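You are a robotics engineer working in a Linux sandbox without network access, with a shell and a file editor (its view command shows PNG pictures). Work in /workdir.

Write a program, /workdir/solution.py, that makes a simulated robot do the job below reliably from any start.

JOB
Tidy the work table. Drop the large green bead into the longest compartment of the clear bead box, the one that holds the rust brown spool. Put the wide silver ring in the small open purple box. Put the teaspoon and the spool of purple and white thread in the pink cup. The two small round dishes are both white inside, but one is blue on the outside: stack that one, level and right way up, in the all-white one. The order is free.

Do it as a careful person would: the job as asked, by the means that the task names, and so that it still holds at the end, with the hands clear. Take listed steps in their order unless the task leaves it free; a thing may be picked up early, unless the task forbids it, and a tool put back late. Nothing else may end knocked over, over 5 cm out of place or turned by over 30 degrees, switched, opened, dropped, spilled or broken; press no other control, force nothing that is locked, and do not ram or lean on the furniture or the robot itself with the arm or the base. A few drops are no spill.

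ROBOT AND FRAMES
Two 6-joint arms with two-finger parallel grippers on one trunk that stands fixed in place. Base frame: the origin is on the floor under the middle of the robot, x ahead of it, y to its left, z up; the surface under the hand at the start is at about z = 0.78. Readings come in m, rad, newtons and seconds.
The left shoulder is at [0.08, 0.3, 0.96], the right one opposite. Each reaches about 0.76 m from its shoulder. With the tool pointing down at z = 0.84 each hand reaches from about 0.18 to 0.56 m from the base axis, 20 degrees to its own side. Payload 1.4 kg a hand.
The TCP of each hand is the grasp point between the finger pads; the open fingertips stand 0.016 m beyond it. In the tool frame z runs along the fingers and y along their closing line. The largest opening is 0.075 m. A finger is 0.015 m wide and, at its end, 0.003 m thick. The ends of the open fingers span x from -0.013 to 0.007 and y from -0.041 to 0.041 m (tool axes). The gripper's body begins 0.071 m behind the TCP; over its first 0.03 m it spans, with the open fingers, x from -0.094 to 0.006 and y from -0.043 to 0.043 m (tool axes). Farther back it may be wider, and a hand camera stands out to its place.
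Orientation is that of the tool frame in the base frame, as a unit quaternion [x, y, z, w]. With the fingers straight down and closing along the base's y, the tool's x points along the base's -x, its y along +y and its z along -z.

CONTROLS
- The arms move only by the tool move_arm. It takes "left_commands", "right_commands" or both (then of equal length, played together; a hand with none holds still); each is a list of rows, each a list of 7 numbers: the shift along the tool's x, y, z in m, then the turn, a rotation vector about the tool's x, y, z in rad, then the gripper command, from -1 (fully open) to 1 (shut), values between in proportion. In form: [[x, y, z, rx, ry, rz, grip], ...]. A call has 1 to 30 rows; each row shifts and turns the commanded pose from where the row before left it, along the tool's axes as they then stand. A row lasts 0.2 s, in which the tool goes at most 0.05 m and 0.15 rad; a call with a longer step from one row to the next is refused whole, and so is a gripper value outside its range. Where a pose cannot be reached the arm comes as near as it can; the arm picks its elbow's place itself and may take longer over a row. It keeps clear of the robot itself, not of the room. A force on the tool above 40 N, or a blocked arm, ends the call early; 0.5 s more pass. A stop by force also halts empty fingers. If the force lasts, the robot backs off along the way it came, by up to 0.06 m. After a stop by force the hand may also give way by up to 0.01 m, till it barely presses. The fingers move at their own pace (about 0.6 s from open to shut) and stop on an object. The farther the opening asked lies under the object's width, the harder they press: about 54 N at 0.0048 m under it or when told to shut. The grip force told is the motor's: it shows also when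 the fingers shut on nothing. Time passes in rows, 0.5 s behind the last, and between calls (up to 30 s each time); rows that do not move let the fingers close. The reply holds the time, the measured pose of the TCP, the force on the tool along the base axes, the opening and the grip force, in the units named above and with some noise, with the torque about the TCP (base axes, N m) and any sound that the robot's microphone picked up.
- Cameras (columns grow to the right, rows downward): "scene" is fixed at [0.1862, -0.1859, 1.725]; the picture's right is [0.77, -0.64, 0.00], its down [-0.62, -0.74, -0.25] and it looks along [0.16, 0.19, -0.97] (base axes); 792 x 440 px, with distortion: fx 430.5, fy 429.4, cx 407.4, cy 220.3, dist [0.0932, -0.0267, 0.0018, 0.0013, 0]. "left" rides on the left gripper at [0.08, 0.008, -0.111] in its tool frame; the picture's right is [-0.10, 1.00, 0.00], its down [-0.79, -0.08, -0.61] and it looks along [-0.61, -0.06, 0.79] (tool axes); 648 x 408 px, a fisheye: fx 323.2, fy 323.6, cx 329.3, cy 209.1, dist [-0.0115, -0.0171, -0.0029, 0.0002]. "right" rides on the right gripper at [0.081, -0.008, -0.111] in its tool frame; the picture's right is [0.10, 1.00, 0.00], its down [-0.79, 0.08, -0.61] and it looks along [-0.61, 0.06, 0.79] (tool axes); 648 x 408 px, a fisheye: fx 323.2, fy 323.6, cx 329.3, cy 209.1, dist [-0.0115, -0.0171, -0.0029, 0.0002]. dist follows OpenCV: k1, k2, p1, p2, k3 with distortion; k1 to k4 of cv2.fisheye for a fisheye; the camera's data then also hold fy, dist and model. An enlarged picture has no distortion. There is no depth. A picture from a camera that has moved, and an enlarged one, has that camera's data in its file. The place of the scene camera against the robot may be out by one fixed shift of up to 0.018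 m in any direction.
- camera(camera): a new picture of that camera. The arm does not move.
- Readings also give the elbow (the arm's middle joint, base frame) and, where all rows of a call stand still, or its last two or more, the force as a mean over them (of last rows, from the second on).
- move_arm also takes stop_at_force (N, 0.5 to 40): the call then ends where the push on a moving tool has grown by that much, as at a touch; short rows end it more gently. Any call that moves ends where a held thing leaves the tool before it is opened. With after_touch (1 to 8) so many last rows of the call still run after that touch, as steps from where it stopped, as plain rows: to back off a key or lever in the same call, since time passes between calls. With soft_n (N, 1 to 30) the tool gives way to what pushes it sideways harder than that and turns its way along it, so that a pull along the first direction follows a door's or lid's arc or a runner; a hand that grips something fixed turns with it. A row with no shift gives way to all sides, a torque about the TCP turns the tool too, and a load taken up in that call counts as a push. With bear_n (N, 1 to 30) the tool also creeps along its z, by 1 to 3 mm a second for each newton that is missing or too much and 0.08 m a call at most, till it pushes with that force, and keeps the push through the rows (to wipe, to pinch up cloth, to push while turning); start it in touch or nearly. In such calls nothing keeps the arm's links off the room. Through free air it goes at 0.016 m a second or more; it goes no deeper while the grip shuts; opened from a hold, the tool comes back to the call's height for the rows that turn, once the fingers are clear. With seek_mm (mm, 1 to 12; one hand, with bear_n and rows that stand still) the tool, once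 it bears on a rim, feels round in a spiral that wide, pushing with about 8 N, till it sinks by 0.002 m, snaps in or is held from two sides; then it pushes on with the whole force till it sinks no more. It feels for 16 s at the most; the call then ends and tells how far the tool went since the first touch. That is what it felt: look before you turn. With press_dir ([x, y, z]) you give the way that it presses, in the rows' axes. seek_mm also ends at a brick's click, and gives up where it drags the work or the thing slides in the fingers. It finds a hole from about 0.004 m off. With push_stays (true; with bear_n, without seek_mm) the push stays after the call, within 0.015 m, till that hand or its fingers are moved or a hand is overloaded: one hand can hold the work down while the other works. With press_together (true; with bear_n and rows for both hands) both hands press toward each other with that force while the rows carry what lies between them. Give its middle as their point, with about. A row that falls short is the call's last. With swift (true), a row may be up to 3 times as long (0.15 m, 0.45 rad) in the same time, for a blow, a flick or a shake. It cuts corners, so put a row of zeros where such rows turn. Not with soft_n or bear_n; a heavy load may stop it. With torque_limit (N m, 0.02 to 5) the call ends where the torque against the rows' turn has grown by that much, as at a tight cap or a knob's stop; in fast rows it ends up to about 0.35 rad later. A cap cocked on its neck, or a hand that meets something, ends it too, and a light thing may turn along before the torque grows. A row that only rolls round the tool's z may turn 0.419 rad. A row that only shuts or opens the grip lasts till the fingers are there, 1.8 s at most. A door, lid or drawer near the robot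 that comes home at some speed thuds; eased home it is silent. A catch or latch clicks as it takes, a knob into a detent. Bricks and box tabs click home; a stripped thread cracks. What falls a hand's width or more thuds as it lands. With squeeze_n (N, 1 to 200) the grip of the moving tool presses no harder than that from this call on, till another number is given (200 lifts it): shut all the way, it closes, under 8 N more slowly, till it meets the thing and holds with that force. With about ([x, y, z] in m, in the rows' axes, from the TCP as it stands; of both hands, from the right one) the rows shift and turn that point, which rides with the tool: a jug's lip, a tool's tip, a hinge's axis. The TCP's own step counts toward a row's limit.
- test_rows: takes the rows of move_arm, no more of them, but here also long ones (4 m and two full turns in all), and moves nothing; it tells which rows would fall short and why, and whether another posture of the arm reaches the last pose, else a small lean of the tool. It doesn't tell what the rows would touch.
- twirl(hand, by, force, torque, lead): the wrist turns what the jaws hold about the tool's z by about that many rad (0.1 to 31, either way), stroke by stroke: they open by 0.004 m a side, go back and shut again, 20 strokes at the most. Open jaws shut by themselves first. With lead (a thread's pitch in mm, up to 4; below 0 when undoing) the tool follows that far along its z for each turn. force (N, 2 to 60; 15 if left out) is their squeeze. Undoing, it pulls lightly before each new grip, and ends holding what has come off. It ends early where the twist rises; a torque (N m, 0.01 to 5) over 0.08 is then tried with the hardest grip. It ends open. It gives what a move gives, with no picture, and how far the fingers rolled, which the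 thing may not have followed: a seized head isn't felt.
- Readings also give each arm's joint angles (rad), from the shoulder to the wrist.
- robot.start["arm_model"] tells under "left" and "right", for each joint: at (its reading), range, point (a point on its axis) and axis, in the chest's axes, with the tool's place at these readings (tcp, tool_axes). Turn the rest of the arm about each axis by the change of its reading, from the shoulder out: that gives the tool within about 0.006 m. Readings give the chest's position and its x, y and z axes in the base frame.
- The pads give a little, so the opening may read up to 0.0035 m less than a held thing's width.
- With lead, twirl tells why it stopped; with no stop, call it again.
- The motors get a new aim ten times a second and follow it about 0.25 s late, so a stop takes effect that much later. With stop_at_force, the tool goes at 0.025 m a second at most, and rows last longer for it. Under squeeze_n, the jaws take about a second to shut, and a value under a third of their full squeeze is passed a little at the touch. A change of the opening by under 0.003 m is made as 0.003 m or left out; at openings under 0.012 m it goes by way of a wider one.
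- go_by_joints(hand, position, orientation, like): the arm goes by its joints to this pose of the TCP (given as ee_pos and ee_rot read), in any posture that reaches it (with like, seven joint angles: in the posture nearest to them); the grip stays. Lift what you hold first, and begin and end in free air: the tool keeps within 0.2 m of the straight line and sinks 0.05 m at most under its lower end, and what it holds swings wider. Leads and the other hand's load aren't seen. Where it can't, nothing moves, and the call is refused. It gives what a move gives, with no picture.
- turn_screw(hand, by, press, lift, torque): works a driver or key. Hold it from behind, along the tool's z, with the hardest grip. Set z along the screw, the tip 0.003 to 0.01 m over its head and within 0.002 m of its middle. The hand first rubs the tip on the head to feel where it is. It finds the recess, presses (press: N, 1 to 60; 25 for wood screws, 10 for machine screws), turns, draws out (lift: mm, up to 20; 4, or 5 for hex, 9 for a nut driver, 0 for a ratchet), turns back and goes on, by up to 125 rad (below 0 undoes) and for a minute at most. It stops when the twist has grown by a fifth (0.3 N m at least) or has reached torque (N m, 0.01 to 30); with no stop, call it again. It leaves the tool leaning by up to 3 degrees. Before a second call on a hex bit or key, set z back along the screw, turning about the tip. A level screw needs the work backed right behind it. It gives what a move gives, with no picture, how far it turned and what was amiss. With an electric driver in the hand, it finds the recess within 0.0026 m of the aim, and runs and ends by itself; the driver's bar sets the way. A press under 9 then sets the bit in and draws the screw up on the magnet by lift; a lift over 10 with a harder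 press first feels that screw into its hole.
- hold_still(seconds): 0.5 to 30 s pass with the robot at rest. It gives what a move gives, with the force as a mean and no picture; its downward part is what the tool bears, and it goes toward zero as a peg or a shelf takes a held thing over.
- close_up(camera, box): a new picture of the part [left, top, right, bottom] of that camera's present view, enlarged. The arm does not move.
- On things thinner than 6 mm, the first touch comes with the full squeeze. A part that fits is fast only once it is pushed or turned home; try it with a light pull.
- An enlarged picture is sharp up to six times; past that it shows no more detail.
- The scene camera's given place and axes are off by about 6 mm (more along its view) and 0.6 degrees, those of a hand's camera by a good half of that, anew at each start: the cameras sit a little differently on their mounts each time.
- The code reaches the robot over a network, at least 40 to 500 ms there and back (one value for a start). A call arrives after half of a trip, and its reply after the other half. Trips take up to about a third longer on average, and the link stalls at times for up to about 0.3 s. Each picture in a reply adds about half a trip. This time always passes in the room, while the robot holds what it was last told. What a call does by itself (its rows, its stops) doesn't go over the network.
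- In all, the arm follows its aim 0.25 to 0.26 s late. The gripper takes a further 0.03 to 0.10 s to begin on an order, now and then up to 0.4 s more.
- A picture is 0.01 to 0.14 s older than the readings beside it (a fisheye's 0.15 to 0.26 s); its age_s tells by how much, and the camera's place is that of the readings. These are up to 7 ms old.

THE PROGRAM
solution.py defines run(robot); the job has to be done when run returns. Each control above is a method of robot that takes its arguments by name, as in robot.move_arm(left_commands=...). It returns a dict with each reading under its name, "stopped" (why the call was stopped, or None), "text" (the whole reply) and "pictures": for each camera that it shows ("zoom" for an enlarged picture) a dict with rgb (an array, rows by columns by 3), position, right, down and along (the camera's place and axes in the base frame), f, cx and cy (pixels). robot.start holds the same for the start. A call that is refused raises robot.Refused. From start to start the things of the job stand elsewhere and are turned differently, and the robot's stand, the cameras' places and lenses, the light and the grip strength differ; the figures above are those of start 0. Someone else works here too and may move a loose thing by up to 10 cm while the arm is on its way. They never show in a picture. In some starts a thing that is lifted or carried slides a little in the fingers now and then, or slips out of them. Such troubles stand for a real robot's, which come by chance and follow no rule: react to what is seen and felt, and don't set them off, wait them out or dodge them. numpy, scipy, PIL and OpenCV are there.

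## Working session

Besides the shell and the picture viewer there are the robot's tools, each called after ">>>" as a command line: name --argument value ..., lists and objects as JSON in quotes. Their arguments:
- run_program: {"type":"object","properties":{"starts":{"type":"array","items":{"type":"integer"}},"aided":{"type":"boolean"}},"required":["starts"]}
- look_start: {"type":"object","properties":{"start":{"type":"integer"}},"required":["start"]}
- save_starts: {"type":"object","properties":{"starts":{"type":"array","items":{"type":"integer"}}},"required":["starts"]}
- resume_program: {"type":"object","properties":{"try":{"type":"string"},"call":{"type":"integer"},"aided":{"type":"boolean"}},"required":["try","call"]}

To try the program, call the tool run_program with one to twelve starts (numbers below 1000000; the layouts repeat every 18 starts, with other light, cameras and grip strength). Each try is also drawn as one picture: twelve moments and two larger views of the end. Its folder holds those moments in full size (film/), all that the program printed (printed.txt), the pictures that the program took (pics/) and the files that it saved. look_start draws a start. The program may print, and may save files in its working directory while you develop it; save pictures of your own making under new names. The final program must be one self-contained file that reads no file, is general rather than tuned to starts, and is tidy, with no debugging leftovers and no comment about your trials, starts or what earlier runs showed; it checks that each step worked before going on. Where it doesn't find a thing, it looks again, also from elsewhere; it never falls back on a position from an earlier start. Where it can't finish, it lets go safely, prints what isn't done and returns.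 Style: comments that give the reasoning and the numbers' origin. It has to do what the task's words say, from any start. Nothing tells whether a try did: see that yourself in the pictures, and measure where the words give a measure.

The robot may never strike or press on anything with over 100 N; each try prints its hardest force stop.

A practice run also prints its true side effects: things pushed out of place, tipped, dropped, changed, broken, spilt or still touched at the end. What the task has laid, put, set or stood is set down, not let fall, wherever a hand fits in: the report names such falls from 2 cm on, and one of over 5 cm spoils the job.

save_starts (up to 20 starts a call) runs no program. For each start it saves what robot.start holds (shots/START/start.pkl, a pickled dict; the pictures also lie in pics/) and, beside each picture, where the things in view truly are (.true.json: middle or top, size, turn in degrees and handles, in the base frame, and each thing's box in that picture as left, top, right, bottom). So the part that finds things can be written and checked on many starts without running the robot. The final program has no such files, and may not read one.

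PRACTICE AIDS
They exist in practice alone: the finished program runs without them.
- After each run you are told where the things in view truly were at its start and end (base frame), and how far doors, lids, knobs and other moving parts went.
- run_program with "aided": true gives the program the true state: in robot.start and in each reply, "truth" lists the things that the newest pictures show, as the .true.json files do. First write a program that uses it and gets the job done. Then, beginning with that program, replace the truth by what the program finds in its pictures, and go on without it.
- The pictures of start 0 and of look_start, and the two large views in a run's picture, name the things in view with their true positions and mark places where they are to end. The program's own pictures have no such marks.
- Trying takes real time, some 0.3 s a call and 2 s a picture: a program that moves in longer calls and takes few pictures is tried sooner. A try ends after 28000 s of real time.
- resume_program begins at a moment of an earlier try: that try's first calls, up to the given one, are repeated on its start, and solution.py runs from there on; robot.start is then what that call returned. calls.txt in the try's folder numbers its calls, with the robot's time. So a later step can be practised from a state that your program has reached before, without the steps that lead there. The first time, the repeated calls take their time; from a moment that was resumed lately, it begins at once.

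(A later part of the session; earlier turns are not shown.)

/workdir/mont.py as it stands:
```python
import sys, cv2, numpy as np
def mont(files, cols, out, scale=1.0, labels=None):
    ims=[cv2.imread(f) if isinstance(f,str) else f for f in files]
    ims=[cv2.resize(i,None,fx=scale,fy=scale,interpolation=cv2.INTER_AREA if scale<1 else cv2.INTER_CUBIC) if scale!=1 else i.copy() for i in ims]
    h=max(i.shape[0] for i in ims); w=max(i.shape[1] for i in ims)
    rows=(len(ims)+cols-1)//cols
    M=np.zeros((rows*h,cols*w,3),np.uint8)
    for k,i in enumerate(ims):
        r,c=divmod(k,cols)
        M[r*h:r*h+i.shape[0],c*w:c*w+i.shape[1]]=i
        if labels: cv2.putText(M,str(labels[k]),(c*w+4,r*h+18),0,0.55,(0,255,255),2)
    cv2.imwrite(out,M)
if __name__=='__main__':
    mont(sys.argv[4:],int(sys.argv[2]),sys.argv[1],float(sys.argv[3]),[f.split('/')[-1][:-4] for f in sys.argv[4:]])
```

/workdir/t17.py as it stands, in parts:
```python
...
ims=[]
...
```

>>> run_program --starts '[461,462,463,464,465,466]'

```text
start 461: the program ran to its end; ended at 464 s after 269 calls; force stops 0; side effects: none; picture: runs/060_start461/film.png
truly, at the start (base frame, m): large green ceramic bead middle [0.435, 0.18, 0.787], turned 103.0 degrees; long cell of the bead box top [0.66, 0.15, 0.786], turned -90.0 degrees; wide silver ring middle [0.332, 0.35, 0.783], turned -69.0 degrees; flat bracelet box middle [0.282, 0.105, 0.793], turned -178.0 degrees; bead spoon middle [0.442, 0.049, 0.787], turned 130.0 degrees; weighing cup middle [0.412, -0.141, 0.818], turned 150.0 degrees; spool of purple and white waxed thread middle [0.296, -0.067, 0.799], turned 179.0 degrees; dish for finished pieces middle [0.658, -0.135, 0.814], turned -90.0 degrees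; trinket dish middle [0.413, -0.305, 0.792], turned -87.0 degrees; start key of the ultrasonic cleaner middle [0.583, -0.34, 0.831], slid to -0.0 (shut 0.0, open 0.002); bead scale tare button middle [0.554, -0.19, 0.803], slid to -0.0 (shut 0.0, open 0.002); silver flower link middle [0.609, 0.249, 0.789], turned -114.0 degrees; silver flower link middle [0.608, 0.235, 0.787], turned -48.0 degrees; silver flower link middle [0.622, 0.256, 0.788], turned -42.0 degrees; lid middle [0.565, -0.49, 0.874], turned -90.0 degrees; jar of wooden beads middle [0.565, -0.49, 0.829], turned -90.0 degrees
truly, at the end (base frame, m): large green ceramic bead middle [0.668, 0.093, 0.793], turned -178.0 degrees; long cell of the bead box top [0.66, 0.15, 0.786], turned -90.0 degrees; wide silver ring middle [0.283, 0.107, 0.786], turned -69.0 degrees; flat bracelet box middle [0.282, 0.105, 0.793], turned -178.0 degrees; bead spoon middle [0.441, -0.136, 0.853], turned -151.0 degrees; weighing cup middle [0.412, -0.141, 0.818], turned 150.0 degrees; spool of purple and white waxed thread middle [0.409, -0.142, 0.829], turned -144.0 degrees; dish for finished pieces middle [0.408, -0.305, 0.803], turned -108.0 degrees; trinket dish middle [0.404, -0.304, 0.792], turned -82.0 degrees; lid middle [0.565, -0.49, 0.874], turned -90.0 degrees; lid middle [0.565, -0.585, 0.874], turned -90.0 degrees; jar of wooden beads middle [0.565, -0.49, 0.829], turned -90.0 degrees; jar of turquoise glass beads middle [0.565, -0.585, 0.829], turned -90.0 degrees; start key of the UV lamp middle [0.615, 0.575, 0.869], slid to -0.0 (shut 0.0, open 0.002); start key of the ultrasonic cleaner middle [0.583, -0.34, 0.831], slid to -0.0 (shut 0.0, open 0.002); tray of the UV lamp middle [0.615, 0.615,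 0.802], slid to 0.0 (shut 0.0, open 0.092)
truly, parts that move: start key of the ultrasonic cleaner slides from 0 (shut) to 2 (open) mm: -0 at the start, -0 to -0 on the way, -0 at the end; bead scale tare button slides from 0 (shut) to 2 (open) mm: -0 at the start, -0 to -0 on the way, -0 at the end; lid of the ultrasonic cleaner turns from 0 (shut) to 102 (open) degrees: -0 at the start, -0 to -0 on the way, -0 at the end; start key of the UV lamp slides from 0 (shut) to 2 (open) mm: -0 at the start, -0 to -0 on the way, -0 at the end; tray of the UV lamp slides from 0 (shut) to 92 (open) mm: 0 at the start, 0 to 0 on the way, 0 at the end
Setback with the bead: the bead is not where it was.
The bead is in the bead box.
The ring is in the purple box.
The blue dish is in the white dish.
The spool is in the cup.
The spoon is in the cup.

start 462: the program ran to its end; ended at 483 s after 266 calls; force stops 0; side effects: none; picture: runs/060_start462/film.png
truly, at the start (base frame, m): large green ceramic bead middle [0.451, 0.171, 0.787], turned -69.0 degrees; long cell of the bead box top [0.61, 0.1, 0.786], turned -90.0 degrees; wide silver ring middle [0.323, 0.247, 0.783], turned -140.0 degrees; flat bracelet box middle [0.355, 0.168, 0.793], turned 62.0 degrees; bead spoon middle [0.372, 0.057, 0.787], turned -171.0 degrees; weighing cup middle [0.407, -0.092, 0.818], turned -142.0 degrees; spool of purple and white waxed thread middle [0.279, -0.033, 0.799], turned 144.0 degrees; dish for finished pieces middle [0.608, -0.185, 0.814], turned -90.0 degrees; trinket dish middle [0.369, -0.382, 0.792], turned 109.0 degrees; bead scale tare button middle [0.504, -0.24, 0.803], slid to -0.0 (shut 0.0, open 0.002); start key of the ultrasonic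 cleaner middle [0.533, -0.39, 0.831], slid to -0.0 (shut 0.0, open 0.002); pink thread end middle [0.501, 0.163, 0.784]; silver flower link middle [0.561, 0.207, 0.787], turned -10.0 degrees; silver flower link middle [0.559, 0.199, 0.789], turned -114.0 degrees; silver flower link middle [0.572, 0.206, 0.788], turned -42.0 degrees; silver flower link middle [0.558, 0.185, 0.787], turned -48.0 degrees
truly, at the end (base frame, m): large green ceramic bead middle [0.618, 0.041, 0.793], turned 24.0 degrees; long cell of the bead box top [0.61, 0.1, 0.786], turned -90.0 degrees; wide silver ring middle [0.355, 0.17, 0.786], turned 161.0 degrees; flat bracelet box middle [0.355, 0.168, 0.793], turned 62.0 degrees; bead spoon middle [0.364, -0.221, 0.85], turned 78.0 degrees; weighing cup middle [0.376, -0.187, 0.818], turned -147.0 degrees; spool of purple and white waxed thread middle [0.381, -0.181, 0.829], turned 36.0 degrees; dish for finished pieces middle [0.368, -0.385, 0.803], turned -137.0 degrees; trinket dish middle [0.369, -0.382, 0.792], turned 109.0 degrees; brass bangle middle [0.33, 0.7, 0.784], turned -90.0 degrees; lid middle [0.515, -0.54, 0.874], turned -90.0 degrees; lid middle [0.515, -0.635, 0.874], turned -90.0 degrees; jar of wooden beads middle [0.515, -0.54, 0.829], turned -90.0 degrees; start key of the UV lamp middle [0.565, 0.525, 0.869], slid to -0.0 (shut 0.0, open 0.002); jar of turquoise glass beads middle [0.515, -0.635, 0.829], turned -90.0 degrees; start key of the ultrasonic cleaner middle [0.533, -0.39, 0.831], slid to -0.0 (shut 0.0, open 0.002)
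truly, parts that move: bead scale tare button slides from 0 (shut) to 2 (open) mm: -0 at the start, -0 to -0 on the way, -0 at the end; start key of the ultrasonic cleaner slides from 0 (shut) to 2 (open) mm: -0 at the start, -0 to -0 on the way, -0 at the end; lid of the ultrasonic cleaner turns from 0 (shut) to 102 (open) degrees: -0 at the start, -0 to -0 on the way, -0 at the end; start key of the UV lamp slides from 0 (shut) to 2 (open) mm: -0 at the start, -0 to -0 on the way, -0 at the end; tray of the UV lamp slides from 0 (shut) to 92 (open) mm: 0 at the start, 0 to 0 on the way, 0 at the end
The bead is in the bead box.
The ring is in the purple box.
The blue dish is in the white dish.
The spool is in the cup.
The spoon is in the cup.

start 463: the program ran to its end; ended at 512 s after 256 calls; force stops 0; side effects: none; picture: runs/060_start463/film.png
truly, at the start (base frame, m): large green ceramic bead middle [0.592, 0.038, 0.787], turned 128.0 degrees; long cell of the bead box top [0.76, 0.1, 0.786], turned -90.0 degrees; wide silver ring middle [0.583, 0.325, 0.783], turned 5.0 degrees; flat bracelet box middle [0.433, 0.162, 0.793], turned 172.0 degrees; bead spoon middle [0.436, 0.055, 0.787], turned -20.0 degrees; weighing cup middle [0.494, -0.125, 0.818], turned -9.0 degrees; spool of purple and white waxed thread middle [0.399, -0.017, 0.799], turned -176.0 degrees; dish for finished pieces middle [0.758, -0.185, 0.814], turned -90.0 degrees; trinket dish middle [0.463, -0.292, 0.792], turned -112.0 degrees; bead scale tare button middle [0.654, -0.24, 0.803], slid to -0.0 (shut 0.0, open 0.002); start key of the ultrasonic cleaner middle [0.683, -0.39, 0.831], slid to -0.0 (shut 0.0, open 0.002); silver flower link middle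 [0.709, 0.199, 0.789], turned -114.0 degrees; silver flower link middle [0.711, 0.207, 0.787], turned -10.0 degrees; silver flower link middle [0.708, 0.185, 0.787], turned -48.0 degrees; silver flower link middle [0.722, 0.206, 0.788], turned -42.0 degrees; silver flower link middle [0.719, 0.195, 0.788], turned -70.0 degrees
truly, at the end (base frame, m): large green ceramic bead middle [0.762, 0.059, 0.793], turned 29.0 degrees; long cell of the bead box top [0.76, 0.1, 0.786], turned -90.0 degrees; wide silver ring middle [0.432, 0.162, 0.786], turned -13.0 degrees; flat bracelet box middle [0.433, 0.162, 0.793], turned 171.0 degrees; bead spoon middle [0.522, -0.1, 0.85], turned -141.0 degrees; weighing cup middle [0.495, -0.125, 0.818], turned -9.0 degrees; spool of purple and white waxed thread middle [0.49, -0.129, 0.829], turned -79.0 degrees; dish for finished pieces middle [0.464, -0.291, 0.803], turned -81.0 degrees; trinket dish middle [0.465, -0.292, 0.792], turned -112.0 degrees; brass bangle middle [0.48, 0.7, 0.784], turned -90.0 degrees; lid middle [0.665, -0.54, 0.874], turned -90.0 degrees; lid middle [0.665, -0.635, 0.874], turned -90.0 degrees; jar of wooden beads middle [0.665, -0.54, 0.829], turned -90.0 degrees
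truly, parts that move: bead scale tare button slides from 0 (shut) to 2 (open) mm: -0 at the start, -0 to -0 on the way, -0 at the end; start key of the ultrasonic cleaner slides from 0 (shut) to 2 (open) mm: -0 at the start, -0 to -0 on the way, -0 at the end; lid of the ultrasonic cleaner turns from 0 (shut) to 102 (open) degrees: -0 at the start, -0 to -0 on the way, -0 at the end; start key of the UV lamp slides from 0 (shut) to 2 (open) mm: -0 at the start, -0 to -0 on the way, -0 at the end
The bead is in the bead box.
The ring is in the purple box.
The blue dish is in the white dish.
The spool is in the cup.
The spoon is in the cup.

start 464: the program ran to its end; ended at 428 s after 252 calls; force stops 0; side effects: none; picture: runs/060_start464/film.png
truly, at the start (base frame, m): large green ceramic bead middle [0.487, 0.258, 0.787], turned 49.0 degrees; long cell of the bead box top [0.71, 0.1, 0.786], turned -90.0 degrees; wide silver ring middle [0.481, 0.342, 0.783], turned -96.0 degrees; flat bracelet box middle [0.368, 0.238, 0.793], turned -141.0 degrees; bead spoon middle [0.333, 0.055, 0.787], turned -116.0 degrees; weighing cup middle [0.504, -0.018, 0.818], turned 162.0 degrees; spool of purple and white waxed thread middle [0.342, -0.162, 0.799], turned -157.0 degrees; dish for finished pieces middle [0.708, -0.185, 0.814], turned -90.0 degrees; trinket dish middle [0.41, -0.343, 0.792], turned -133.0 degrees; bead scale tare button middle [0.604, -0.24, 0.803], slid to -0.0 (shut 0.0, open 0.002); start key of the ultrasonic cleaner middle [0.633, -0.39, 0.831], slid to -0.0 (shut 0.0, open 0.002); silver flower link middle [0.659, 0.199, 0.789], turned -114.0 degrees; silver flower link middle [0.658, 0.185, 0.787], turned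 -48.0 degrees; silver flower link middle [0.672, 0.206, 0.788], turned -42.0 degrees; lid middle [0.615, -0.54, 0.874], turned -90.0 degrees; bead scale middle [0.69, -0.185, 0.793], turned -90.0 degrees
truly, at the end (base frame, m): large green ceramic bead middle [0.713, 0.023, 0.795], turned 91.0 degrees; long cell of the bead box top [0.71, 0.1, 0.786], turned -90.0 degrees; wide silver ring middle [0.368, 0.238, 0.786], turned 39.0 degrees; flat bracelet box middle [0.368, 0.238, 0.793], turned -141.0 degrees; bead spoon middle [0.5, -0.047, 0.853], turned 74.0 degrees; weighing cup middle [0.504, -0.018, 0.818], turned 162.0 degrees; spool of purple and white waxed thread middle [0.509, -0.017, 0.829], turned 103.0 degrees; dish for finished pieces middle [0.41, -0.347, 0.803], turned -176.0 degrees; trinket dish middle [0.41, -0.343, 0.792], turned -134.0 degrees; brass bangle middle [0.43, 0.7, 0.784], turned -90.0 degrees; lid middle [0.615, -0.54, 0.874], turned -90.0 degrees; lid middle [0.615, -0.635, 0.874], turned -90.0 degrees; jar of wooden beads middle [0.615, -0.54, 0.829], turned -90.0 degrees; jar of turquoise glass beads middle [0.615, -0.635, 0.829], turned -90.0 degrees; start key of the ultrasonic cleaner middle [0.633, -0.39, 0.831], slid to -0.0 (shut 0.0, open 0.002); start key of the UV lamp middle [0.665, 0.525, 0.869], slid to -0.0 (shut 0.0, open 0.002)
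truly, parts that move: bead scale tare button slides from 0 (shut) to 2 (open) mm: -0 at the start, -0 to -0 on the way, -0 at the end; start key of the ultrasonic cleaner slides from 0 (shut) to 2 (open) mm: -0 at the start, -0 to -0 on the way, -0 at the end; lid of the ultrasonic cleaner turns from 0 (shut) to 102 (open) degrees: -0 at the start, -0 to -0 on the way, -0 at the end; start key of the UV lamp slides from 0 (shut) to 2 (open) mm: -0 at the start, -0 to -0 on the way, -0 at the end; tray of the UV lamp slides from 0 (shut) to 92 (open) mm: 0 at the start, 0 to 0 on the way, 0 at the end
The bead is in the bead box.
The ring is in the purple box.
The blue dish is in the white dish.
The spool is in the cup.
The spoon is in the cup.

start 465: the program ran to its end; ended at 493 s after 266 calls; force stops 0; side effects: none; picture: runs/060_start465/film.png
truly, at the start (base frame, m): large green ceramic bead middle [0.514, 0.074, 0.787], turned -24.0 degrees; long cell of the bead box top [0.71, 0.1, 0.786], turned -90.0 degrees; wide silver ring middle [0.378, 0.309, 0.783], turned 52.0 degrees; flat bracelet box middle [0.395, 0.224, 0.793], turned 94.0 degrees; bead spoon middle [0.47, 0.104, 0.787], turned -90.0 degrees; weighing cup middle [0.386, 0.006, 0.818], turned 154.0 degrees; spool of purple and white waxed thread middle [0.423, -0.129, 0.799], turned 178.0 degrees; dish for finished pieces middle [0.708, -0.185, 0.814], turned -90.0 degrees; trinket dish middle [0.374, -0.335, 0.792], turned 14.0 degrees; bead scale tare button middle [0.604, -0.24, 0.803], slid to -0.0 (shut 0.0, open 0.002); start key of the ultrasonic cleaner middle [0.633, -0.39, 0.831], slid to -0.0 (shut 0.0, open 0.002); silver flower link middle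 [0.659, 0.199, 0.789], turned -114.0 degrees; silver flower link middle [0.658, 0.185, 0.787], turned -48.0 degrees; silver flower link middle [0.672, 0.206, 0.788], turned -42.0 degrees; silver flower link middle [0.669, 0.195, 0.788], turned -70.0 degrees; lid middle [0.615, -0.54, 0.874], turned -90.0 degrees
truly, at the end (base frame, m): large green ceramic bead middle [0.712, 0.089, 0.795], turned 91.0 degrees; long cell of the bead box top [0.71, 0.1, 0.786], turned -90.0 degrees; wide silver ring middle [0.396, 0.224, 0.786], turned -127.0 degrees; flat bracelet box middle [0.395, 0.224, 0.793], turned 94.0 degrees; bead spoon middle [0.381, -0.024, 0.853], turned 80.0 degrees; weighing cup middle [0.386, 0.006, 0.818], turned 154.0 degrees; spool of purple and white waxed thread middle [0.387, 0.008, 0.829], turned -111.0 degrees; dish for finished pieces middle [0.372, -0.334, 0.803], turned -167.0 degrees; trinket dish middle [0.372, -0.33, 0.792], turned 15.0 degrees; brass bangle middle [0.43, 0.7, 0.784], turned -90.0 degrees; lid middle [0.615, -0.54, 0.874], turned -90.0 degrees; lid middle [0.615, -0.635, 0.874], turned -90.0 degrees; jar of wooden beads middle [0.615, -0.54, 0.829], turned -90.0 degrees; jar of turquoise glass beads middle [0.615, -0.635, 0.829], turned -90.0 degrees; start key of the UV lamp middle [0.665, 0.525, 0.869], slid to -0.0 (shut 0.0, open 0.002); mould of pink resin gel middle [0.605, 0.7, 0.788], turned -90.0 degrees
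truly, parts that move: bead scale tare button slides from 0 (shut) to 2 (open) mm: -0 at the start, -0 to -0 on the way, -0 at the end; start key of the ultrasonic cleaner slides from 0 (shut) to 2 (open) mm: -0 at the start, -0 to -0 on the way, -0 at the end; lid of the ultrasonic cleaner turns from 0 (shut) to 102 (open) degrees: -0 at the start, -0 to -0 on the way, -0 at the end; start key of the UV lamp slides from 0 (shut) to 2 (open) mm: -0 at the start, -0 to -0 on the way, -0 at the end
The bead is in the bead box.
The ring is in the purple box.
The blue dish is in the white dish.
The spool is in the cup.
The spoon is in the cup.

start 466: the program ran to its end; ended at 435 s after 251 calls; force stops 0; side effects: none; picture: runs/060_start466/film.png
truly, at the start (base frame, m): large green ceramic bead middle [0.383, -0.016, 0.787], turned -50.0 degrees; long cell of the bead box top [0.61, 0.05, 0.786], turned -90.0 degrees; wide silver ring middle [0.324, 0.167, 0.783], turned -6.0 degrees; flat bracelet box middle [0.244, 0.176, 0.793], turned -98.0 degrees; bead spoon middle [0.228, 0.013, 0.787], turned 84.0 degrees; weighing cup middle [0.371, -0.103, 0.818], turned 13.0 degrees; spool of purple and white waxed thread middle [0.259, -0.117, 0.799], turned 135.0 degrees; dish for finished pieces middle [0.608, -0.235, 0.814], turned -90.0 degrees; trinket dish middle [0.26, -0.262, 0.792], turned 37.0 degrees; bead scale tare button middle [0.504, -0.29, 0.803], slid to -0.0 (shut 0.0, open 0.002); start key of the ultrasonic cleaner middle [0.533, -0.44, 0.831], slid to -0.0 (shut 0.0, open 0.002); bead scale middle [0.59, -0.235, 0.793], turned -90.0 degrees; silver flower link middle [0.559, 0.149, 0.789], turned -114.0 degrees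; silver flower link middle [0.572, 0.156, 0.788], turned -42.0 degrees; silver flower link middle [0.569, 0.145, 0.788], turned -70.0 degrees; silver flower link middle [0.558, 0.135, 0.787], turned -48.0 degrees
truly, at the end (base frame, m): large green ceramic bead middle [0.615, -0.011, 0.793], turned -138.0 degrees; long cell of the bead box top [0.61, 0.05, 0.786], turned -90.0 degrees; wide silver ring middle [0.242, 0.177, 0.786], turned -6.0 degrees; flat bracelet box middle [0.244, 0.176, 0.793], turned -98.0 degrees; bead spoon middle [0.368, -0.068, 0.852], turned -79.0 degrees; weighing cup middle [0.371, -0.102, 0.818], turned 13.0 degrees; spool of purple and white waxed thread middle [0.371, -0.107, 0.829], turned 20.0 degrees; dish for finished pieces middle [0.26, -0.266, 0.803], turned 23.0 degrees; trinket dish middle [0.26, -0.262, 0.792], turned 36.0 degrees; brass bangle middle [0.33, 0.65, 0.784], turned -90.0 degrees; lid middle [0.515, -0.59, 0.874], turned -90.0 degrees; jar of wooden beads middle [0.515, -0.59, 0.829], turned -90.0 degrees; start key of the ultrasonic cleaner middle [0.533, -0.44, 0.831], slid to -0.0 (shut 0.0, open 0.002); lid middle [0.515, -0.685, 0.874], turned -90.0 degrees; mould of pink resin gel middle [0.505, 0.65, 0.788], turned -90.0 degrees; jar of turquoise glass beads middle [0.515, -0.685, 0.829], turned -90.0 degrees
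truly, parts that move: bead scale tare button slides from 0 (shut) to 2 (open) mm: -0 at the start, -0 to -0 on the way, -0 at the end; start key of the ultrasonic cleaner slides from 0 (shut) to 2 (open) mm: -0 at the start, -0 to -0 on the way, -0 at the end; lid of the ultrasonic cleaner turns from 0 (shut) to 102 (open) degrees: -0 at the start, -0 to -0 on the way, -0 at the end; start key of the UV lamp slides from 0 (shut) to 2 (open) mm: -0 at the start, -0 to -0 on the way, -0 at the end; tray of the UV lamp slides from 0 (shut) to 92 (open) mm: 0 at the start, 0 to 0 on the way, 0 at the end
The bead is in the bead box.
The ring is in the purple box.
The blue dish is in the white dish.
The spool is in the cup.
The spoon is in the cup.
```

>>> run_program --starts '[467,468,469,470,471,472]'

```text
start 467: the program ran to its end; ended at 550 s after 304 calls; force stops 0; side effects: none; picture: runs/061_start467/film.png
truly, at the start (base frame, m): large green ceramic bead middle [0.557, 0.214, 0.787], turned 175.0 degrees; long cell of the bead box top [0.76, 0.1, 0.786], turned -90.0 degrees; wide silver ring middle [0.508, 0.235, 0.783], turned 111.0 degrees; flat bracelet box middle [0.405, 0.16, 0.793], turned 103.0 degrees; bead spoon middle [0.419, 0.067, 0.787], turned 180.0 degrees; weighing cup middle [0.461, -0.023, 0.818], turned -165.0 degrees; spool of purple and white waxed thread middle [0.459, -0.134, 0.799], turned 87.0 degrees; dish for finished pieces middle [0.758, -0.185, 0.814], turned -90.0 degrees; trinket dish middle [0.474, -0.33, 0.792], turned 62.0 degrees; bead scale tare button middle [0.654, -0.24, 0.803], slid to -0.0 (shut 0.0, open 0.002); start key of the ultrasonic cleaner middle [0.683, -0.39, 0.831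], slid to -0.0 (shut 0.0, open 0.002); silver flower link middle [0.709, 0.199, 0.789], turned -114.0 degrees; silver flower link middle [0.711, 0.207, 0.787], turned -10.0 degrees; silver flower link middle [0.708, 0.185, 0.787], turned -48.0 degrees; silver flower link middle [0.722, 0.206, 0.788], turned -42.0 degrees; silver flower link middle [0.719, 0.195, 0.788], turned -70.0 degrees
truly, at the end (base frame, m): large green ceramic bead middle [0.769, 0.064, 0.793], turned 151.0 degrees; long cell of the bead box top [0.76, 0.1, 0.786], turned -90.0 degrees; wide silver ring middle [0.405, 0.162, 0.786], turned 141.0 degrees; flat bracelet box middle [0.405, 0.16, 0.793], turned 103.0 degrees; bead spoon middle [0.461, -0.06, 0.85], turned 87.0 degrees; weighing cup middle [0.461, -0.023, 0.818], turned -165.0 degrees; spool of purple and white waxed thread middle [0.462, -0.018, 0.829], turned 76.0 degrees; dish for finished pieces middle [0.477, -0.332, 0.803], turned -142.0 degrees; trinket dish middle [0.473, -0.329, 0.792], turned 64.0 degrees; lid middle [0.665, -0.54, 0.874], turned -90.0 degrees; lid middle [0.665, -0.635, 0.874], turned -90.0 degrees; jar of wooden beads middle [0.665, -0.54, 0.829], turned -90.0 degrees
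truly, parts that move: bead scale tare button slides from 0 (shut) to 2 (open) mm: -0 at the start, -0 to -0 on the way, -0 at the end; start key of the ultrasonic cleaner slides from 0 (shut) to 2 (open) mm: -0 at the start, -0 to -0 on the way, -0 at the end; lid of the ultrasonic cleaner turns from 0 (shut) to 102 (open) degrees: -0 at the start, -0 to -0 on the way, -0 at the end; start key of the UV lamp slides from 0 (shut) to 2 (open) mm: -0 at the start, -0 to -0 on the way, -0 at the end
Setback with the spool: the spool is not where it was.
The bead is in the bead box.
The ring is in the purple box.
The blue dish is in the white dish.
The spool is in the cup.
The spoon is in the cup.

start 468: the program ran to its end; ended at 401 s after 238 calls; force stops 0; side effects: none; picture: runs/061_start468/film.png
truly, at the start (base frame, m): large green ceramic bead middle [0.419, 0.223, 0.787], turned -47.0 degrees; long cell of the bead box top [0.66, 0.15, 0.786], turned -90.0 degrees; wide silver ring middle [0.439, 0.352, 0.783], turned 33.0 degrees; flat bracelet box middle [0.338, 0.222, 0.793], turned -162.0 degrees; bead spoon middle [0.318, 0.094, 0.787], turned -19.0 degrees; weighing cup middle [0.462, -0.003, 0.818], turned -85.0 degrees; spool of purple and white waxed thread middle [0.334, -0.011, 0.799], turned 95.0 degrees; dish for finished pieces middle [0.658, -0.135, 0.814], turned -90.0 degrees; trinket dish middle [0.338, -0.169, 0.792], turned -166.0 degrees; start key of the ultrasonic cleaner middle [0.583, -0.34, 0.831], slid to -0.0 (shut 0.0, open 0.002); bead scale tare button middle [0.554, -0.19, 0.803], slid to -0.0 (shut 0.0, open 0.002); silver flower link middle [0.609, 0.249, 0.789], turned -114.0 degrees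; silver flower link middle [0.608, 0.235, 0.787], turned -48.0 degrees; silver flower link middle [0.622, 0.256, 0.788], turned -42.0 degrees; lid middle [0.565, -0.49, 0.874], turned -90.0 degrees; jar of wooden beads middle [0.565, -0.49, 0.829], turned -90.0 degrees
truly, at the end (base frame, m): large green ceramic bead middle [0.666, 0.089, 0.793], turned 29.0 degrees; long cell of the bead box top [0.66, 0.15, 0.786], turned -90.0 degrees; wide silver ring middle [0.335, 0.221, 0.786], turned 137.0 degrees; flat bracelet box middle [0.338, 0.222, 0.793], turned -162.0 degrees; bead spoon middle [0.49, -0.003, 0.853], turned 178.0 degrees; weighing cup middle [0.462, -0.003, 0.818], turned -85.0 degrees; spool of purple and white waxed thread middle [0.46, -0.002, 0.829], turned 179.0 degrees; dish for finished pieces middle [0.339, -0.168, 0.803], turned -36.0 degrees; trinket dish middle [0.338, -0.172, 0.792], turned -168.0 degrees; lid middle [0.565, -0.49, 0.874], turned -90.0 degrees; lid middle [0.565, -0.585, 0.874], turned -90.0 degrees; jar of wooden beads middle [0.565, -0.49, 0.829], turned -90.0 degrees; jar of turquoise glass beads middle [0.565, -0.585, 0.829], turned -90.0 degrees; start key of the ultrasonic cleaner middle [0.583, -0.34, 0.831], slid to -0.0 (shut 0.0, open 0.002)
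truly, parts that move: start key of the ultrasonic cleaner slides from 0 (shut) to 2 (open) mm: -0 at the start, -0 to -0 on the way, -0 at the end; bead scale tare button slides from 0 (shut) to 2 (open) mm: -0 at the start, -0 to -0 on the way, -0 at the end; lid of the ultrasonic cleaner turns from 0 (shut) to 102 (open) degrees: -0 at the start, -0 to -0 on the way, -0 at the end; start key of the UV lamp slides from 0 (shut) to 2 (open) mm: -0 at the start, -0 to -0 on the way, -0 at the end; tray of the UV lamp slides from 0 (shut) to 92 (open) mm: 0 at the start, 0 to 0 on the way, 0 at the end
The bead is in the bead box.
The ring is in the purple box.
The blue dish is in the white dish.
The spool is in the cup.
The spoon is in the cup.

start 469: the program ran to its end; ended at 434 s after 272 calls; force stops 0; side effects: none; picture: runs/061_start469/film.png
truly, at the start (base frame, m): large green ceramic bead middle [0.443, 0.047, 0.787], turned -102.0 degrees; long cell of the bead box top [0.66, 0.1, 0.786], turned -90.0 degrees; wide silver ring middle [0.458, 0.284, 0.783], turned -92.0 degrees; flat bracelet box middle [0.374, 0.21, 0.793], turned -48.0 degrees; bead spoon middle [0.312, 0.058, 0.787], turned 5.0 degrees; weighing cup middle [0.436, -0.024, 0.818], turned 176.0 degrees; spool of purple and white waxed thread middle [0.333, -0.04, 0.799], turned 86.0 degrees; dish for finished pieces middle [0.658, -0.185, 0.814], turned -90.0 degrees; trinket dish middle [0.392, -0.229, 0.792], turned -148.0 degrees; bead scale tare button middle [0.554, -0.24, 0.803], slid to -0.0 (shut 0.0, open 0.002); start key of the ultrasonic cleaner middle [0.583, -0.39, 0.831], slid to -0.0 (shut 0.0, open 0.002); silver flower link middle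 [0.609, 0.199, 0.789], turned -114.0 degrees; silver flower link middle [0.608, 0.185, 0.787], turned -48.0 degrees; silver flower link middle [0.622, 0.206, 0.788], turned -42.0 degrees; silver flower link middle [0.619, 0.195, 0.788], turned -70.0 degrees; ultrasonic cleaner middle [0.666, -0.39, 0.833], turned -90.0 degrees
truly, at the end (base frame, m): large green ceramic bead middle [0.656, 0.041, 0.795], turned 85.0 degrees; long cell of the bead box top [0.66, 0.1, 0.786], turned -90.0 degrees; wide silver ring middle [0.372, 0.213, 0.786], turned -46.0 degrees; flat bracelet box middle [0.374, 0.21, 0.793], turned -48.0 degrees; bead spoon middle [0.449, -0.059, 0.85], turned 111.0 degrees; weighing cup middle [0.436, -0.024, 0.818], turned 176.0 degrees; spool of purple and white waxed thread middle [0.434, -0.018, 0.829], turned 135.0 degrees; dish for finished pieces middle [0.394, -0.228, 0.803], turned -50.0 degrees; trinket dish middle [0.392, -0.229, 0.792], turned -147.0 degrees; lid middle [0.565, -0.54, 0.874], turned -90.0 degrees; lid middle [0.565, -0.635, 0.874], turned -90.0 degrees; jar of wooden beads middle [0.565, -0.54, 0.829], turned -90.0 degrees; jar of turquoise glass beads middle [0.565, -0.635, 0.829], turned -90.0 degrees; start key of the ultrasonic cleaner middle [0.583, -0.39, 0.831], slid to -0.0 (shut 0.0, open 0.002); bead scale tare button middle [0.554, -0.24, 0.803], slid to -0.0 (shut 0.0, open 0.002)
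truly, parts that move: bead scale tare button slides from 0 (shut) to 2 (open) mm: -0 at the start, -0 to -0 on the way, -0 at the end; start key of the ultrasonic cleaner slides from 0 (shut) to 2 (open) mm: -0 at the start, -0 to -0 on the way, -0 at the end; lid of the ultrasonic cleaner turns from 0 (shut) to 102 (open) degrees: -0 at the start, -0 to -0 on the way, -0 at the end; start key of the UV lamp slides from 0 (shut) to 2 (open) mm: -0 at the start, -0 to -0 on the way, -0 at the end; tray of the UV lamp slides from 0 (shut) to 92 (open) mm: 0 at the start, 0 to 0 on the way, 0 at the end
Setback with the bead: the bead is not where it was.
The bead is in the bead box.
The ring is in the purple box.
The blue dish is in the white dish.
The spool is in the cup.
The spoon is in the cup.

start 470: the program ran to its end; ended at 447 s after 261 calls; force stops 0; side effects: none; picture: runs/061_start470/film.png
truly, at the start (base frame, m): large green ceramic bead middle [0.487, 0.198, 0.787], turned 96.0 degrees; long cell of the bead box top [0.76, 0.1, 0.786], turned -90.0 degrees; wide silver ring middle [0.432, 0.172, 0.783], turned 0.0 degrees; flat bracelet box middle [0.435, 0.266, 0.793], turned 1.0 degrees; bead spoon middle [0.403, -0.077, 0.787], turned -110.0 degrees; weighing cup middle [0.569, 0.025, 0.818], turned 58.0 degrees; spool of purple and white waxed thread middle [0.521, -0.122, 0.799], turned 48.0 degrees; dish for finished pieces middle [0.758, -0.185, 0.814], turned -90.0 degrees; trinket dish middle [0.47, -0.299, 0.792], turned -92.0 degrees; bead scale tare button middle [0.654, -0.24, 0.803], slid to -0.0 (shut 0.0, open 0.002); start key of the ultrasonic cleaner middle [0.683, -0.39, 0.831], slid to -0.0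 (shut 0.0, open 0.002); silver flower link middle [0.709, 0.199, 0.789], turned -114.0 degrees; silver flower link middle [0.708, 0.185, 0.787], turned -48.0 degrees; silver flower link middle [0.722, 0.206, 0.788], turned -42.0 degrees; silver flower link middle [0.719, 0.195, 0.788], turned -70.0 degrees; lid middle [0.665, -0.54, 0.874], turned -90.0 degrees
truly, at the end (base frame, m): large green ceramic bead middle [0.768, 0.071, 0.793], turned 5.0 degrees; long cell of the bead box top [0.76, 0.1, 0.786], turned -90.0 degrees; wide silver ring middle [0.436, 0.266, 0.786], turned 180.0 degrees; flat bracelet box middle [0.435, 0.266, 0.793], turned 1.0 degrees; bead spoon middle [0.579, -0.003, 0.853], turned 112.0 degrees; weighing cup middle [0.569, 0.025, 0.818], turned 58.0 degrees; spool of purple and white waxed thread middle [0.569, 0.027, 0.829], turned 173.0 degrees; dish for finished pieces middle [0.469, -0.298, 0.803], turned -83.0 degrees; trinket dish middle [0.474, -0.299, 0.792], turned -92.0 degrees; lid middle [0.665, -0.54, 0.874], turned -90.0 degrees; lid middle [0.665, -0.635, 0.874], turned -90.0 degrees; jar of wooden beads middle [0.665, -0.54, 0.829], turned -90.0 degrees
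truly, parts that move: bead scale tare button slides from 0 (shut) to 2 (open) mm: -0 at the start, -0 to -0 on the way, -0 at the end; start key of the ultrasonic cleaner slides from 0 (shut) to 2 (open) mm: -0 at the start, -0 to -0 on the way, -0 at the end; lid of the ultrasonic cleaner turns from 0 (shut) to 102 (open) degrees: -0 at the start, -0 to -0 on the way, -0 at the end
The bead is in the bead box.
The ring is in the purple box.
The blue dish is in the white dish.
The spool is in the cup.
The spoon is in the cup.

start 471: the program ran to its end; ended at 587 s after 341 calls; force stops 0; side effects: none; picture: runs/061_start471/film.png
truly, at the start (base frame, m): large green ceramic bead middle [0.524, 0.173, 0.787], turned -119.0 degrees; long cell of the bead box top [0.71, 0.05, 0.786], turned -90.0 degrees; wide silver ring middle [0.464, 0.306, 0.783], turned -63.0 degrees; flat bracelet box middle [0.387, 0.19, 0.793], turned 83.0 degrees; bead spoon middle [0.396, 0.009, 0.787], turned -178.0 degrees; weighing cup middle [0.507, -0.092, 0.818], turned -94.0 degrees; spool of purple and white waxed thread middle [0.407, -0.144, 0.799], turned 104.0 degrees; dish for finished pieces middle [0.708, -0.235, 0.814], turned -90.0 degrees; trinket dish middle [0.448, -0.39, 0.792], turned 179.0 degrees; bead scale tare button middle [0.604, -0.29, 0.803], slid to -0.0 (shut 0.0, open 0.002); start key of the ultrasonic cleaner middle [0.633, -0.44, 0.831], slid to -0.0 (shut 0.0, open 0.002); bead scale middle [0.69, -0.235, 0.793], turned -90.0 degrees; silver flower link middle [0.659, 0.149, 0.789], turned -114.0 degrees; start key of the UV lamp middle [0.665, 0.475, 0.869], slid to -0.0 (shut 0.0, open 0.002); silver flower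 link middle [0.658, 0.135, 0.787], turned -48.0 degrees; ultrasonic cleaner middle [0.716, -0.44, 0.833], turned -90.0 degrees
truly, at the end (base frame, m): large green ceramic bead middle [0.715, 0.014, 0.793], turned -92.0 degrees; long cell of the bead box top [0.71, 0.05, 0.786], turned -90.0 degrees; wide silver ring middle [0.389, 0.19, 0.786], turned -49.0 degrees; flat bracelet box middle [0.387, 0.19, 0.793], turned 83.0 degrees; bead spoon middle [0.533, -0.108, 0.853], turned 146.0 degrees; weighing cup middle [0.507, -0.093, 0.818], turned -94.0 degrees; spool of purple and white waxed thread middle [0.505, -0.091, 0.829], turned 50.0 degrees; dish for finished pieces middle [0.447, -0.393, 0.803], turned -172.0 degrees; trinket dish middle [0.448, -0.388, 0.792], turned -179.0 degrees; brass bangle middle [0.43, 0.65, 0.784], turned -90.0 degrees; lid middle [0.615, -0.59, 0.874], turned -90.0 degrees; jar of wooden beads middle [0.615, -0.59, 0.829], turned -90.0 degrees; lid middle [0.615, -0.685, 0.874], turned -90.0 degrees; start key of the ultrasonic cleaner middle [0.633, -0.44, 0.831], slid to -0.0 (shut 0.0, open 0.002); mould of pink resin gel middle [0.605, 0.65, 0.788], turned -90.0 degrees; jar of turquoise glass beads middle [0.615, -0.685, 0.829], turned -90.0 degrees
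truly, parts that move: bead scale tare button slides from 0 (shut) to 2 (open) mm: -0 at the start, -0 to -0 on the way, -0 at the end; start key of the ultrasonic cleaner slides from 0 (shut) to 2 (open) mm: -0 at the start, -0 to -0 on the way, -0 at the end; start key of the UV lamp slides from 0 (shut) to 2 (open) mm: -0 at the start, -0 to -0 on the way, -0 at the end; lid of the ultrasonic cleaner turns from 0 (shut) to 102 (open) degrees: -0 at the start, -0 to -0 on the way, -0 at the end; tray of the UV lamp slides from 0 (shut) to 92 (open) mm: 0 at the start, 0 to 0 on the way, 0 at the end
Setback with the spoon: the spoon is not where it was.
Setback with the spoon: the spoon cannot be put down as it is held.
The bead is in the bead box.
The ring is in the purple box.
The blue dish is in the white dish.
The spool is in the cup.
The spoon is in the cup.

start 472: the program ran to its end; ended at 543 s after 304 calls; force stops 0; side effects: none; picture: runs/061_start472/film.png
truly, at the start (base frame, m): large green ceramic bead middle [0.376, 0.097, 0.787], turned 56.0 degrees; long cell of the bead box top [0.66, 0.1, 0.786], turned -90.0 degrees; wide silver ring middle [0.336, 0.225, 0.783], turned -59.0 degrees; flat bracelet box middle [0.419, 0.222, 0.793], turned -177.0 degrees; bead spoon middle [0.286, 0.058, 0.787], turned 58.0 degrees; weighing cup middle [0.449, -0.061, 0.818], turned -78.0 degrees; spool of purple and white waxed thread middle [0.296, -0.082, 0.799], turned -116.0 degrees; dish for finished pieces middle [0.658, -0.185, 0.814], turned -90.0 degrees; trinket dish middle [0.336, -0.27, 0.792], turned 107.0 degrees; bead scale tare button middle [0.554, -0.24, 0.803], slid to -0.0 (shut 0.0, open 0.002);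 start key of the ultrasonic cleaner middle [0.583, -0.39, 0.831], slid to -0.0 (shut 0.0, open 0.002); silver flower link middle [0.609, 0.199, 0.789], turned -114.0 degrees; silver flower link middle [0.622, 0.206, 0.788], turned -42.0 degrees; silver flower link middle [0.619, 0.195, 0.788], turned -70.0 degrees; ultrasonic cleaner middle [0.666, -0.39, 0.833], turned -90.0 degrees; bead scale middle [0.64, -0.185, 0.793], turned -90.0 degrees
truly, at the end (base frame, m): large green ceramic bead middle [0.651, 0.05, 0.795], turned 60.0 degrees; long cell of the bead box top [0.66, 0.1, 0.786], turned -90.0 degrees; wide silver ring middle [0.418, 0.224, 0.786], turned -47.0 degrees; flat bracelet box middle [0.419, 0.222, 0.793], turned -177.0 degrees; bead spoon middle [0.479, -0.08, 0.851], turned 143.0 degrees; weighing cup middle [0.449, -0.061, 0.818], turned -78.0 degrees; spool of purple and white waxed thread middle [0.442, -0.063, 0.829], turned -19.0 degrees; dish for finished pieces middle [0.337, -0.266, 0.803], turned -21.0 degrees; trinket dish middle [0.336, -0.271, 0.792], turned 108.0 degrees; lid middle [0.565, -0.54, 0.874], turned -90.0 degrees; lid middle [0.565, -0.635, 0.874], turned -90.0 degrees; jar of wooden beads middle [0.565, -0.54, 0.829], turned -90.0 degrees; jar of turquoise glass beads middle [0.565, -0.635, 0.829], turned -90.0 degrees; start key of the ultrasonic cleaner middle [0.583, -0.39, 0.831], slid to -0.0 (shut 0.0, open 0.002)
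truly, parts that move: bead scale tare button slides from 0 (shut) to 2 (open) mm: -0 at the start, -0 to -0 on the way, -0 at the end; start key of the ultrasonic cleaner slides from 0 (shut) to 2 (open) mm: -0 at the start, -0 to -0 on the way, -0 at the end; lid of the ultrasonic cleaner turns from 0 (shut) to 102 (open) degrees: -0 at the start, -0 to -0 on the way, -0 at the end; start key of the UV lamp slides from 0 (shut) to 2 (open) mm: -0 at the start, -0 to -0 on the way, -0 at the end; tray of the UV lamp slides from 0 (shut) to 92 (open) mm: 0 at the start, 0 to 0 on the way, 0 at the end
Setback with the bead: the bead is not where it was.
Setback with the spoon: the left arm was stopped: stopped in row 7 (left hand): the held thing left the tool; the commanded pose is now the measured one.
The bead is in the bead box.
The ring is in the purple box.
The blue dish is in the white dish.
The spool is in the cup.
The spoon is in the cup.
```

```bash
cd /workdir; python3 - <<'E'
import cv2,glob,numpy as np
from mont import mont
D=sorted(glob.glob('runs/06[01]_start*'))[-10:]; ims=[]
for d in D:
    im=cv2.imread(sorted(glob.glob(d+'/film/11_*.png'))[0]); h,w=im.shape[:2]
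    ims.append(cv2.resize(im[:int(h*.66),int(w*.27):int(w*.77)],(300,220),interpolation=cv2.INTER_AREA))
mont(ims,5,'/tmp/s.png',1.0,[d[-3:] for d in D])
E
cmp solution.py clean_055.py && cmp solution.py runs/061_start472/solution.py && echo "same as tried"; grep -n -i -E "open\(|pickle|truth|debug|trial|earlier run|start [0-9]|TODO|sleep|import " solution.py; sed -n 1,22p solution.py; grep -h Setback runs/05[678]_*/printed.txt runs/06[01]_*/printed.txt | cut -c1-75 | sort | uniq -c; grep -l "left the tool" runs/05[678]_*/printed.txt runs/06[01]_*/printed.txt
```

```text
same as tried
12:import contextlib
13:import itertools
15:import cv2
16:import numpy as np
17:from scipy.ndimage import distance_transform_edt, map_coordinates
18:from scipy.optimize import least_squares, minimize
19:from scipy.spatial import ConvexHull
20:from scipy.spatial.distance import cdist
21:from scipy.spatial.transform import Rotation
944:    def match(trial):
946:                   for sign, outline in trial.outlines(view, colour))
"""Tidy the bead table with two arms and their hand cameras.

The arms' readings are off by several degrees, so the program first looks at the
table from a number of postures and works out the joints' true zeros from the
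grain of the wood. The same pictures show where the things stand. Each thing is
then looked at again from close by before it is taken, and so is its goal before
it is let go; what has moved or slipped meanwhile is found and taken anew.

Lengths are in metres, angles in radians, places in the base frame. A pose is a
pair (TCP, tool axes as columns). Sizes of things were measured in pictures.
"""
import contextlib
import itertools

import cv2
import numpy as np
from scipy.ndimage import distance_transform_edt, map_coordinates
from scipy.optimize import least_squares, minimize
from scipy.spatial import ConvexHull
from scipy.spatial.distance import cdist
from scipy.spatial.transform import Rotation

      5 Setback with the bead: the bead is not where it was.
      4 Setback with the blue dish: the blue dish is not where it was.
      1 Setback with the blue dish: the right arm was stopped: stopped in row 10 (r
      1 Setback with the spool: the right arm was stopped: stopped in row 8 (right 
      1 Setback with the spool: the spool is not where it was.
      1 Setback with the spoon: the left arm was stopped: stopped in row 7 (left ha
      1 Setback with the spoon: the left arm was stopped: stopped in row 8 (left ha
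      1 Setback with the spoon: the spoon cannot be put down as it is held.
      3 Setback with the spoon: the spoon is not where it was.
runs/056_start446/printed.txt
runs/057_start454/printed.txt
runs/061_start472/printed.txt
```

View /tmp/s.png

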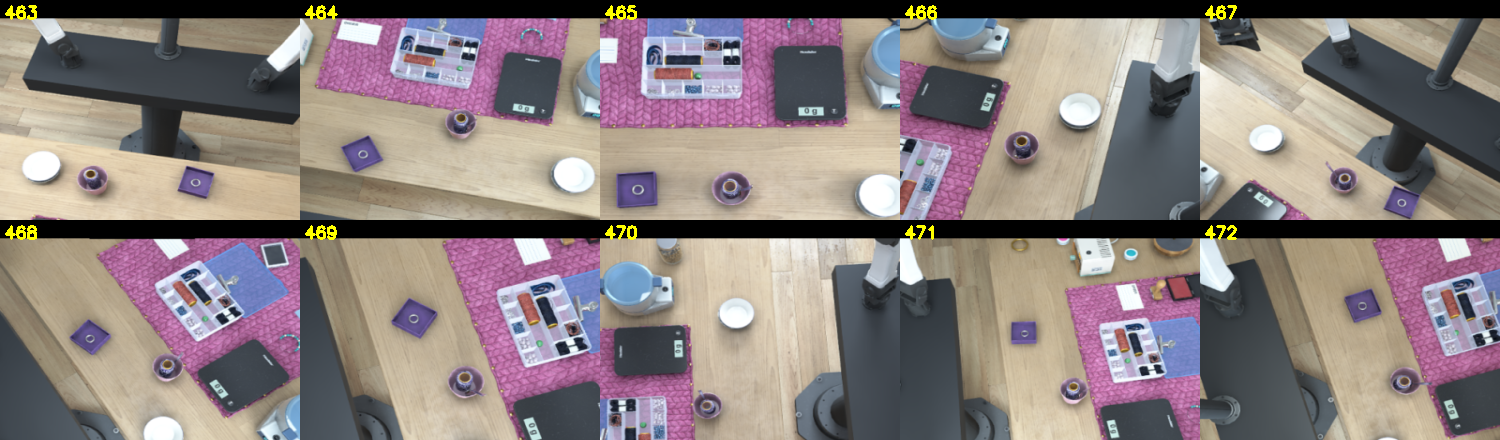

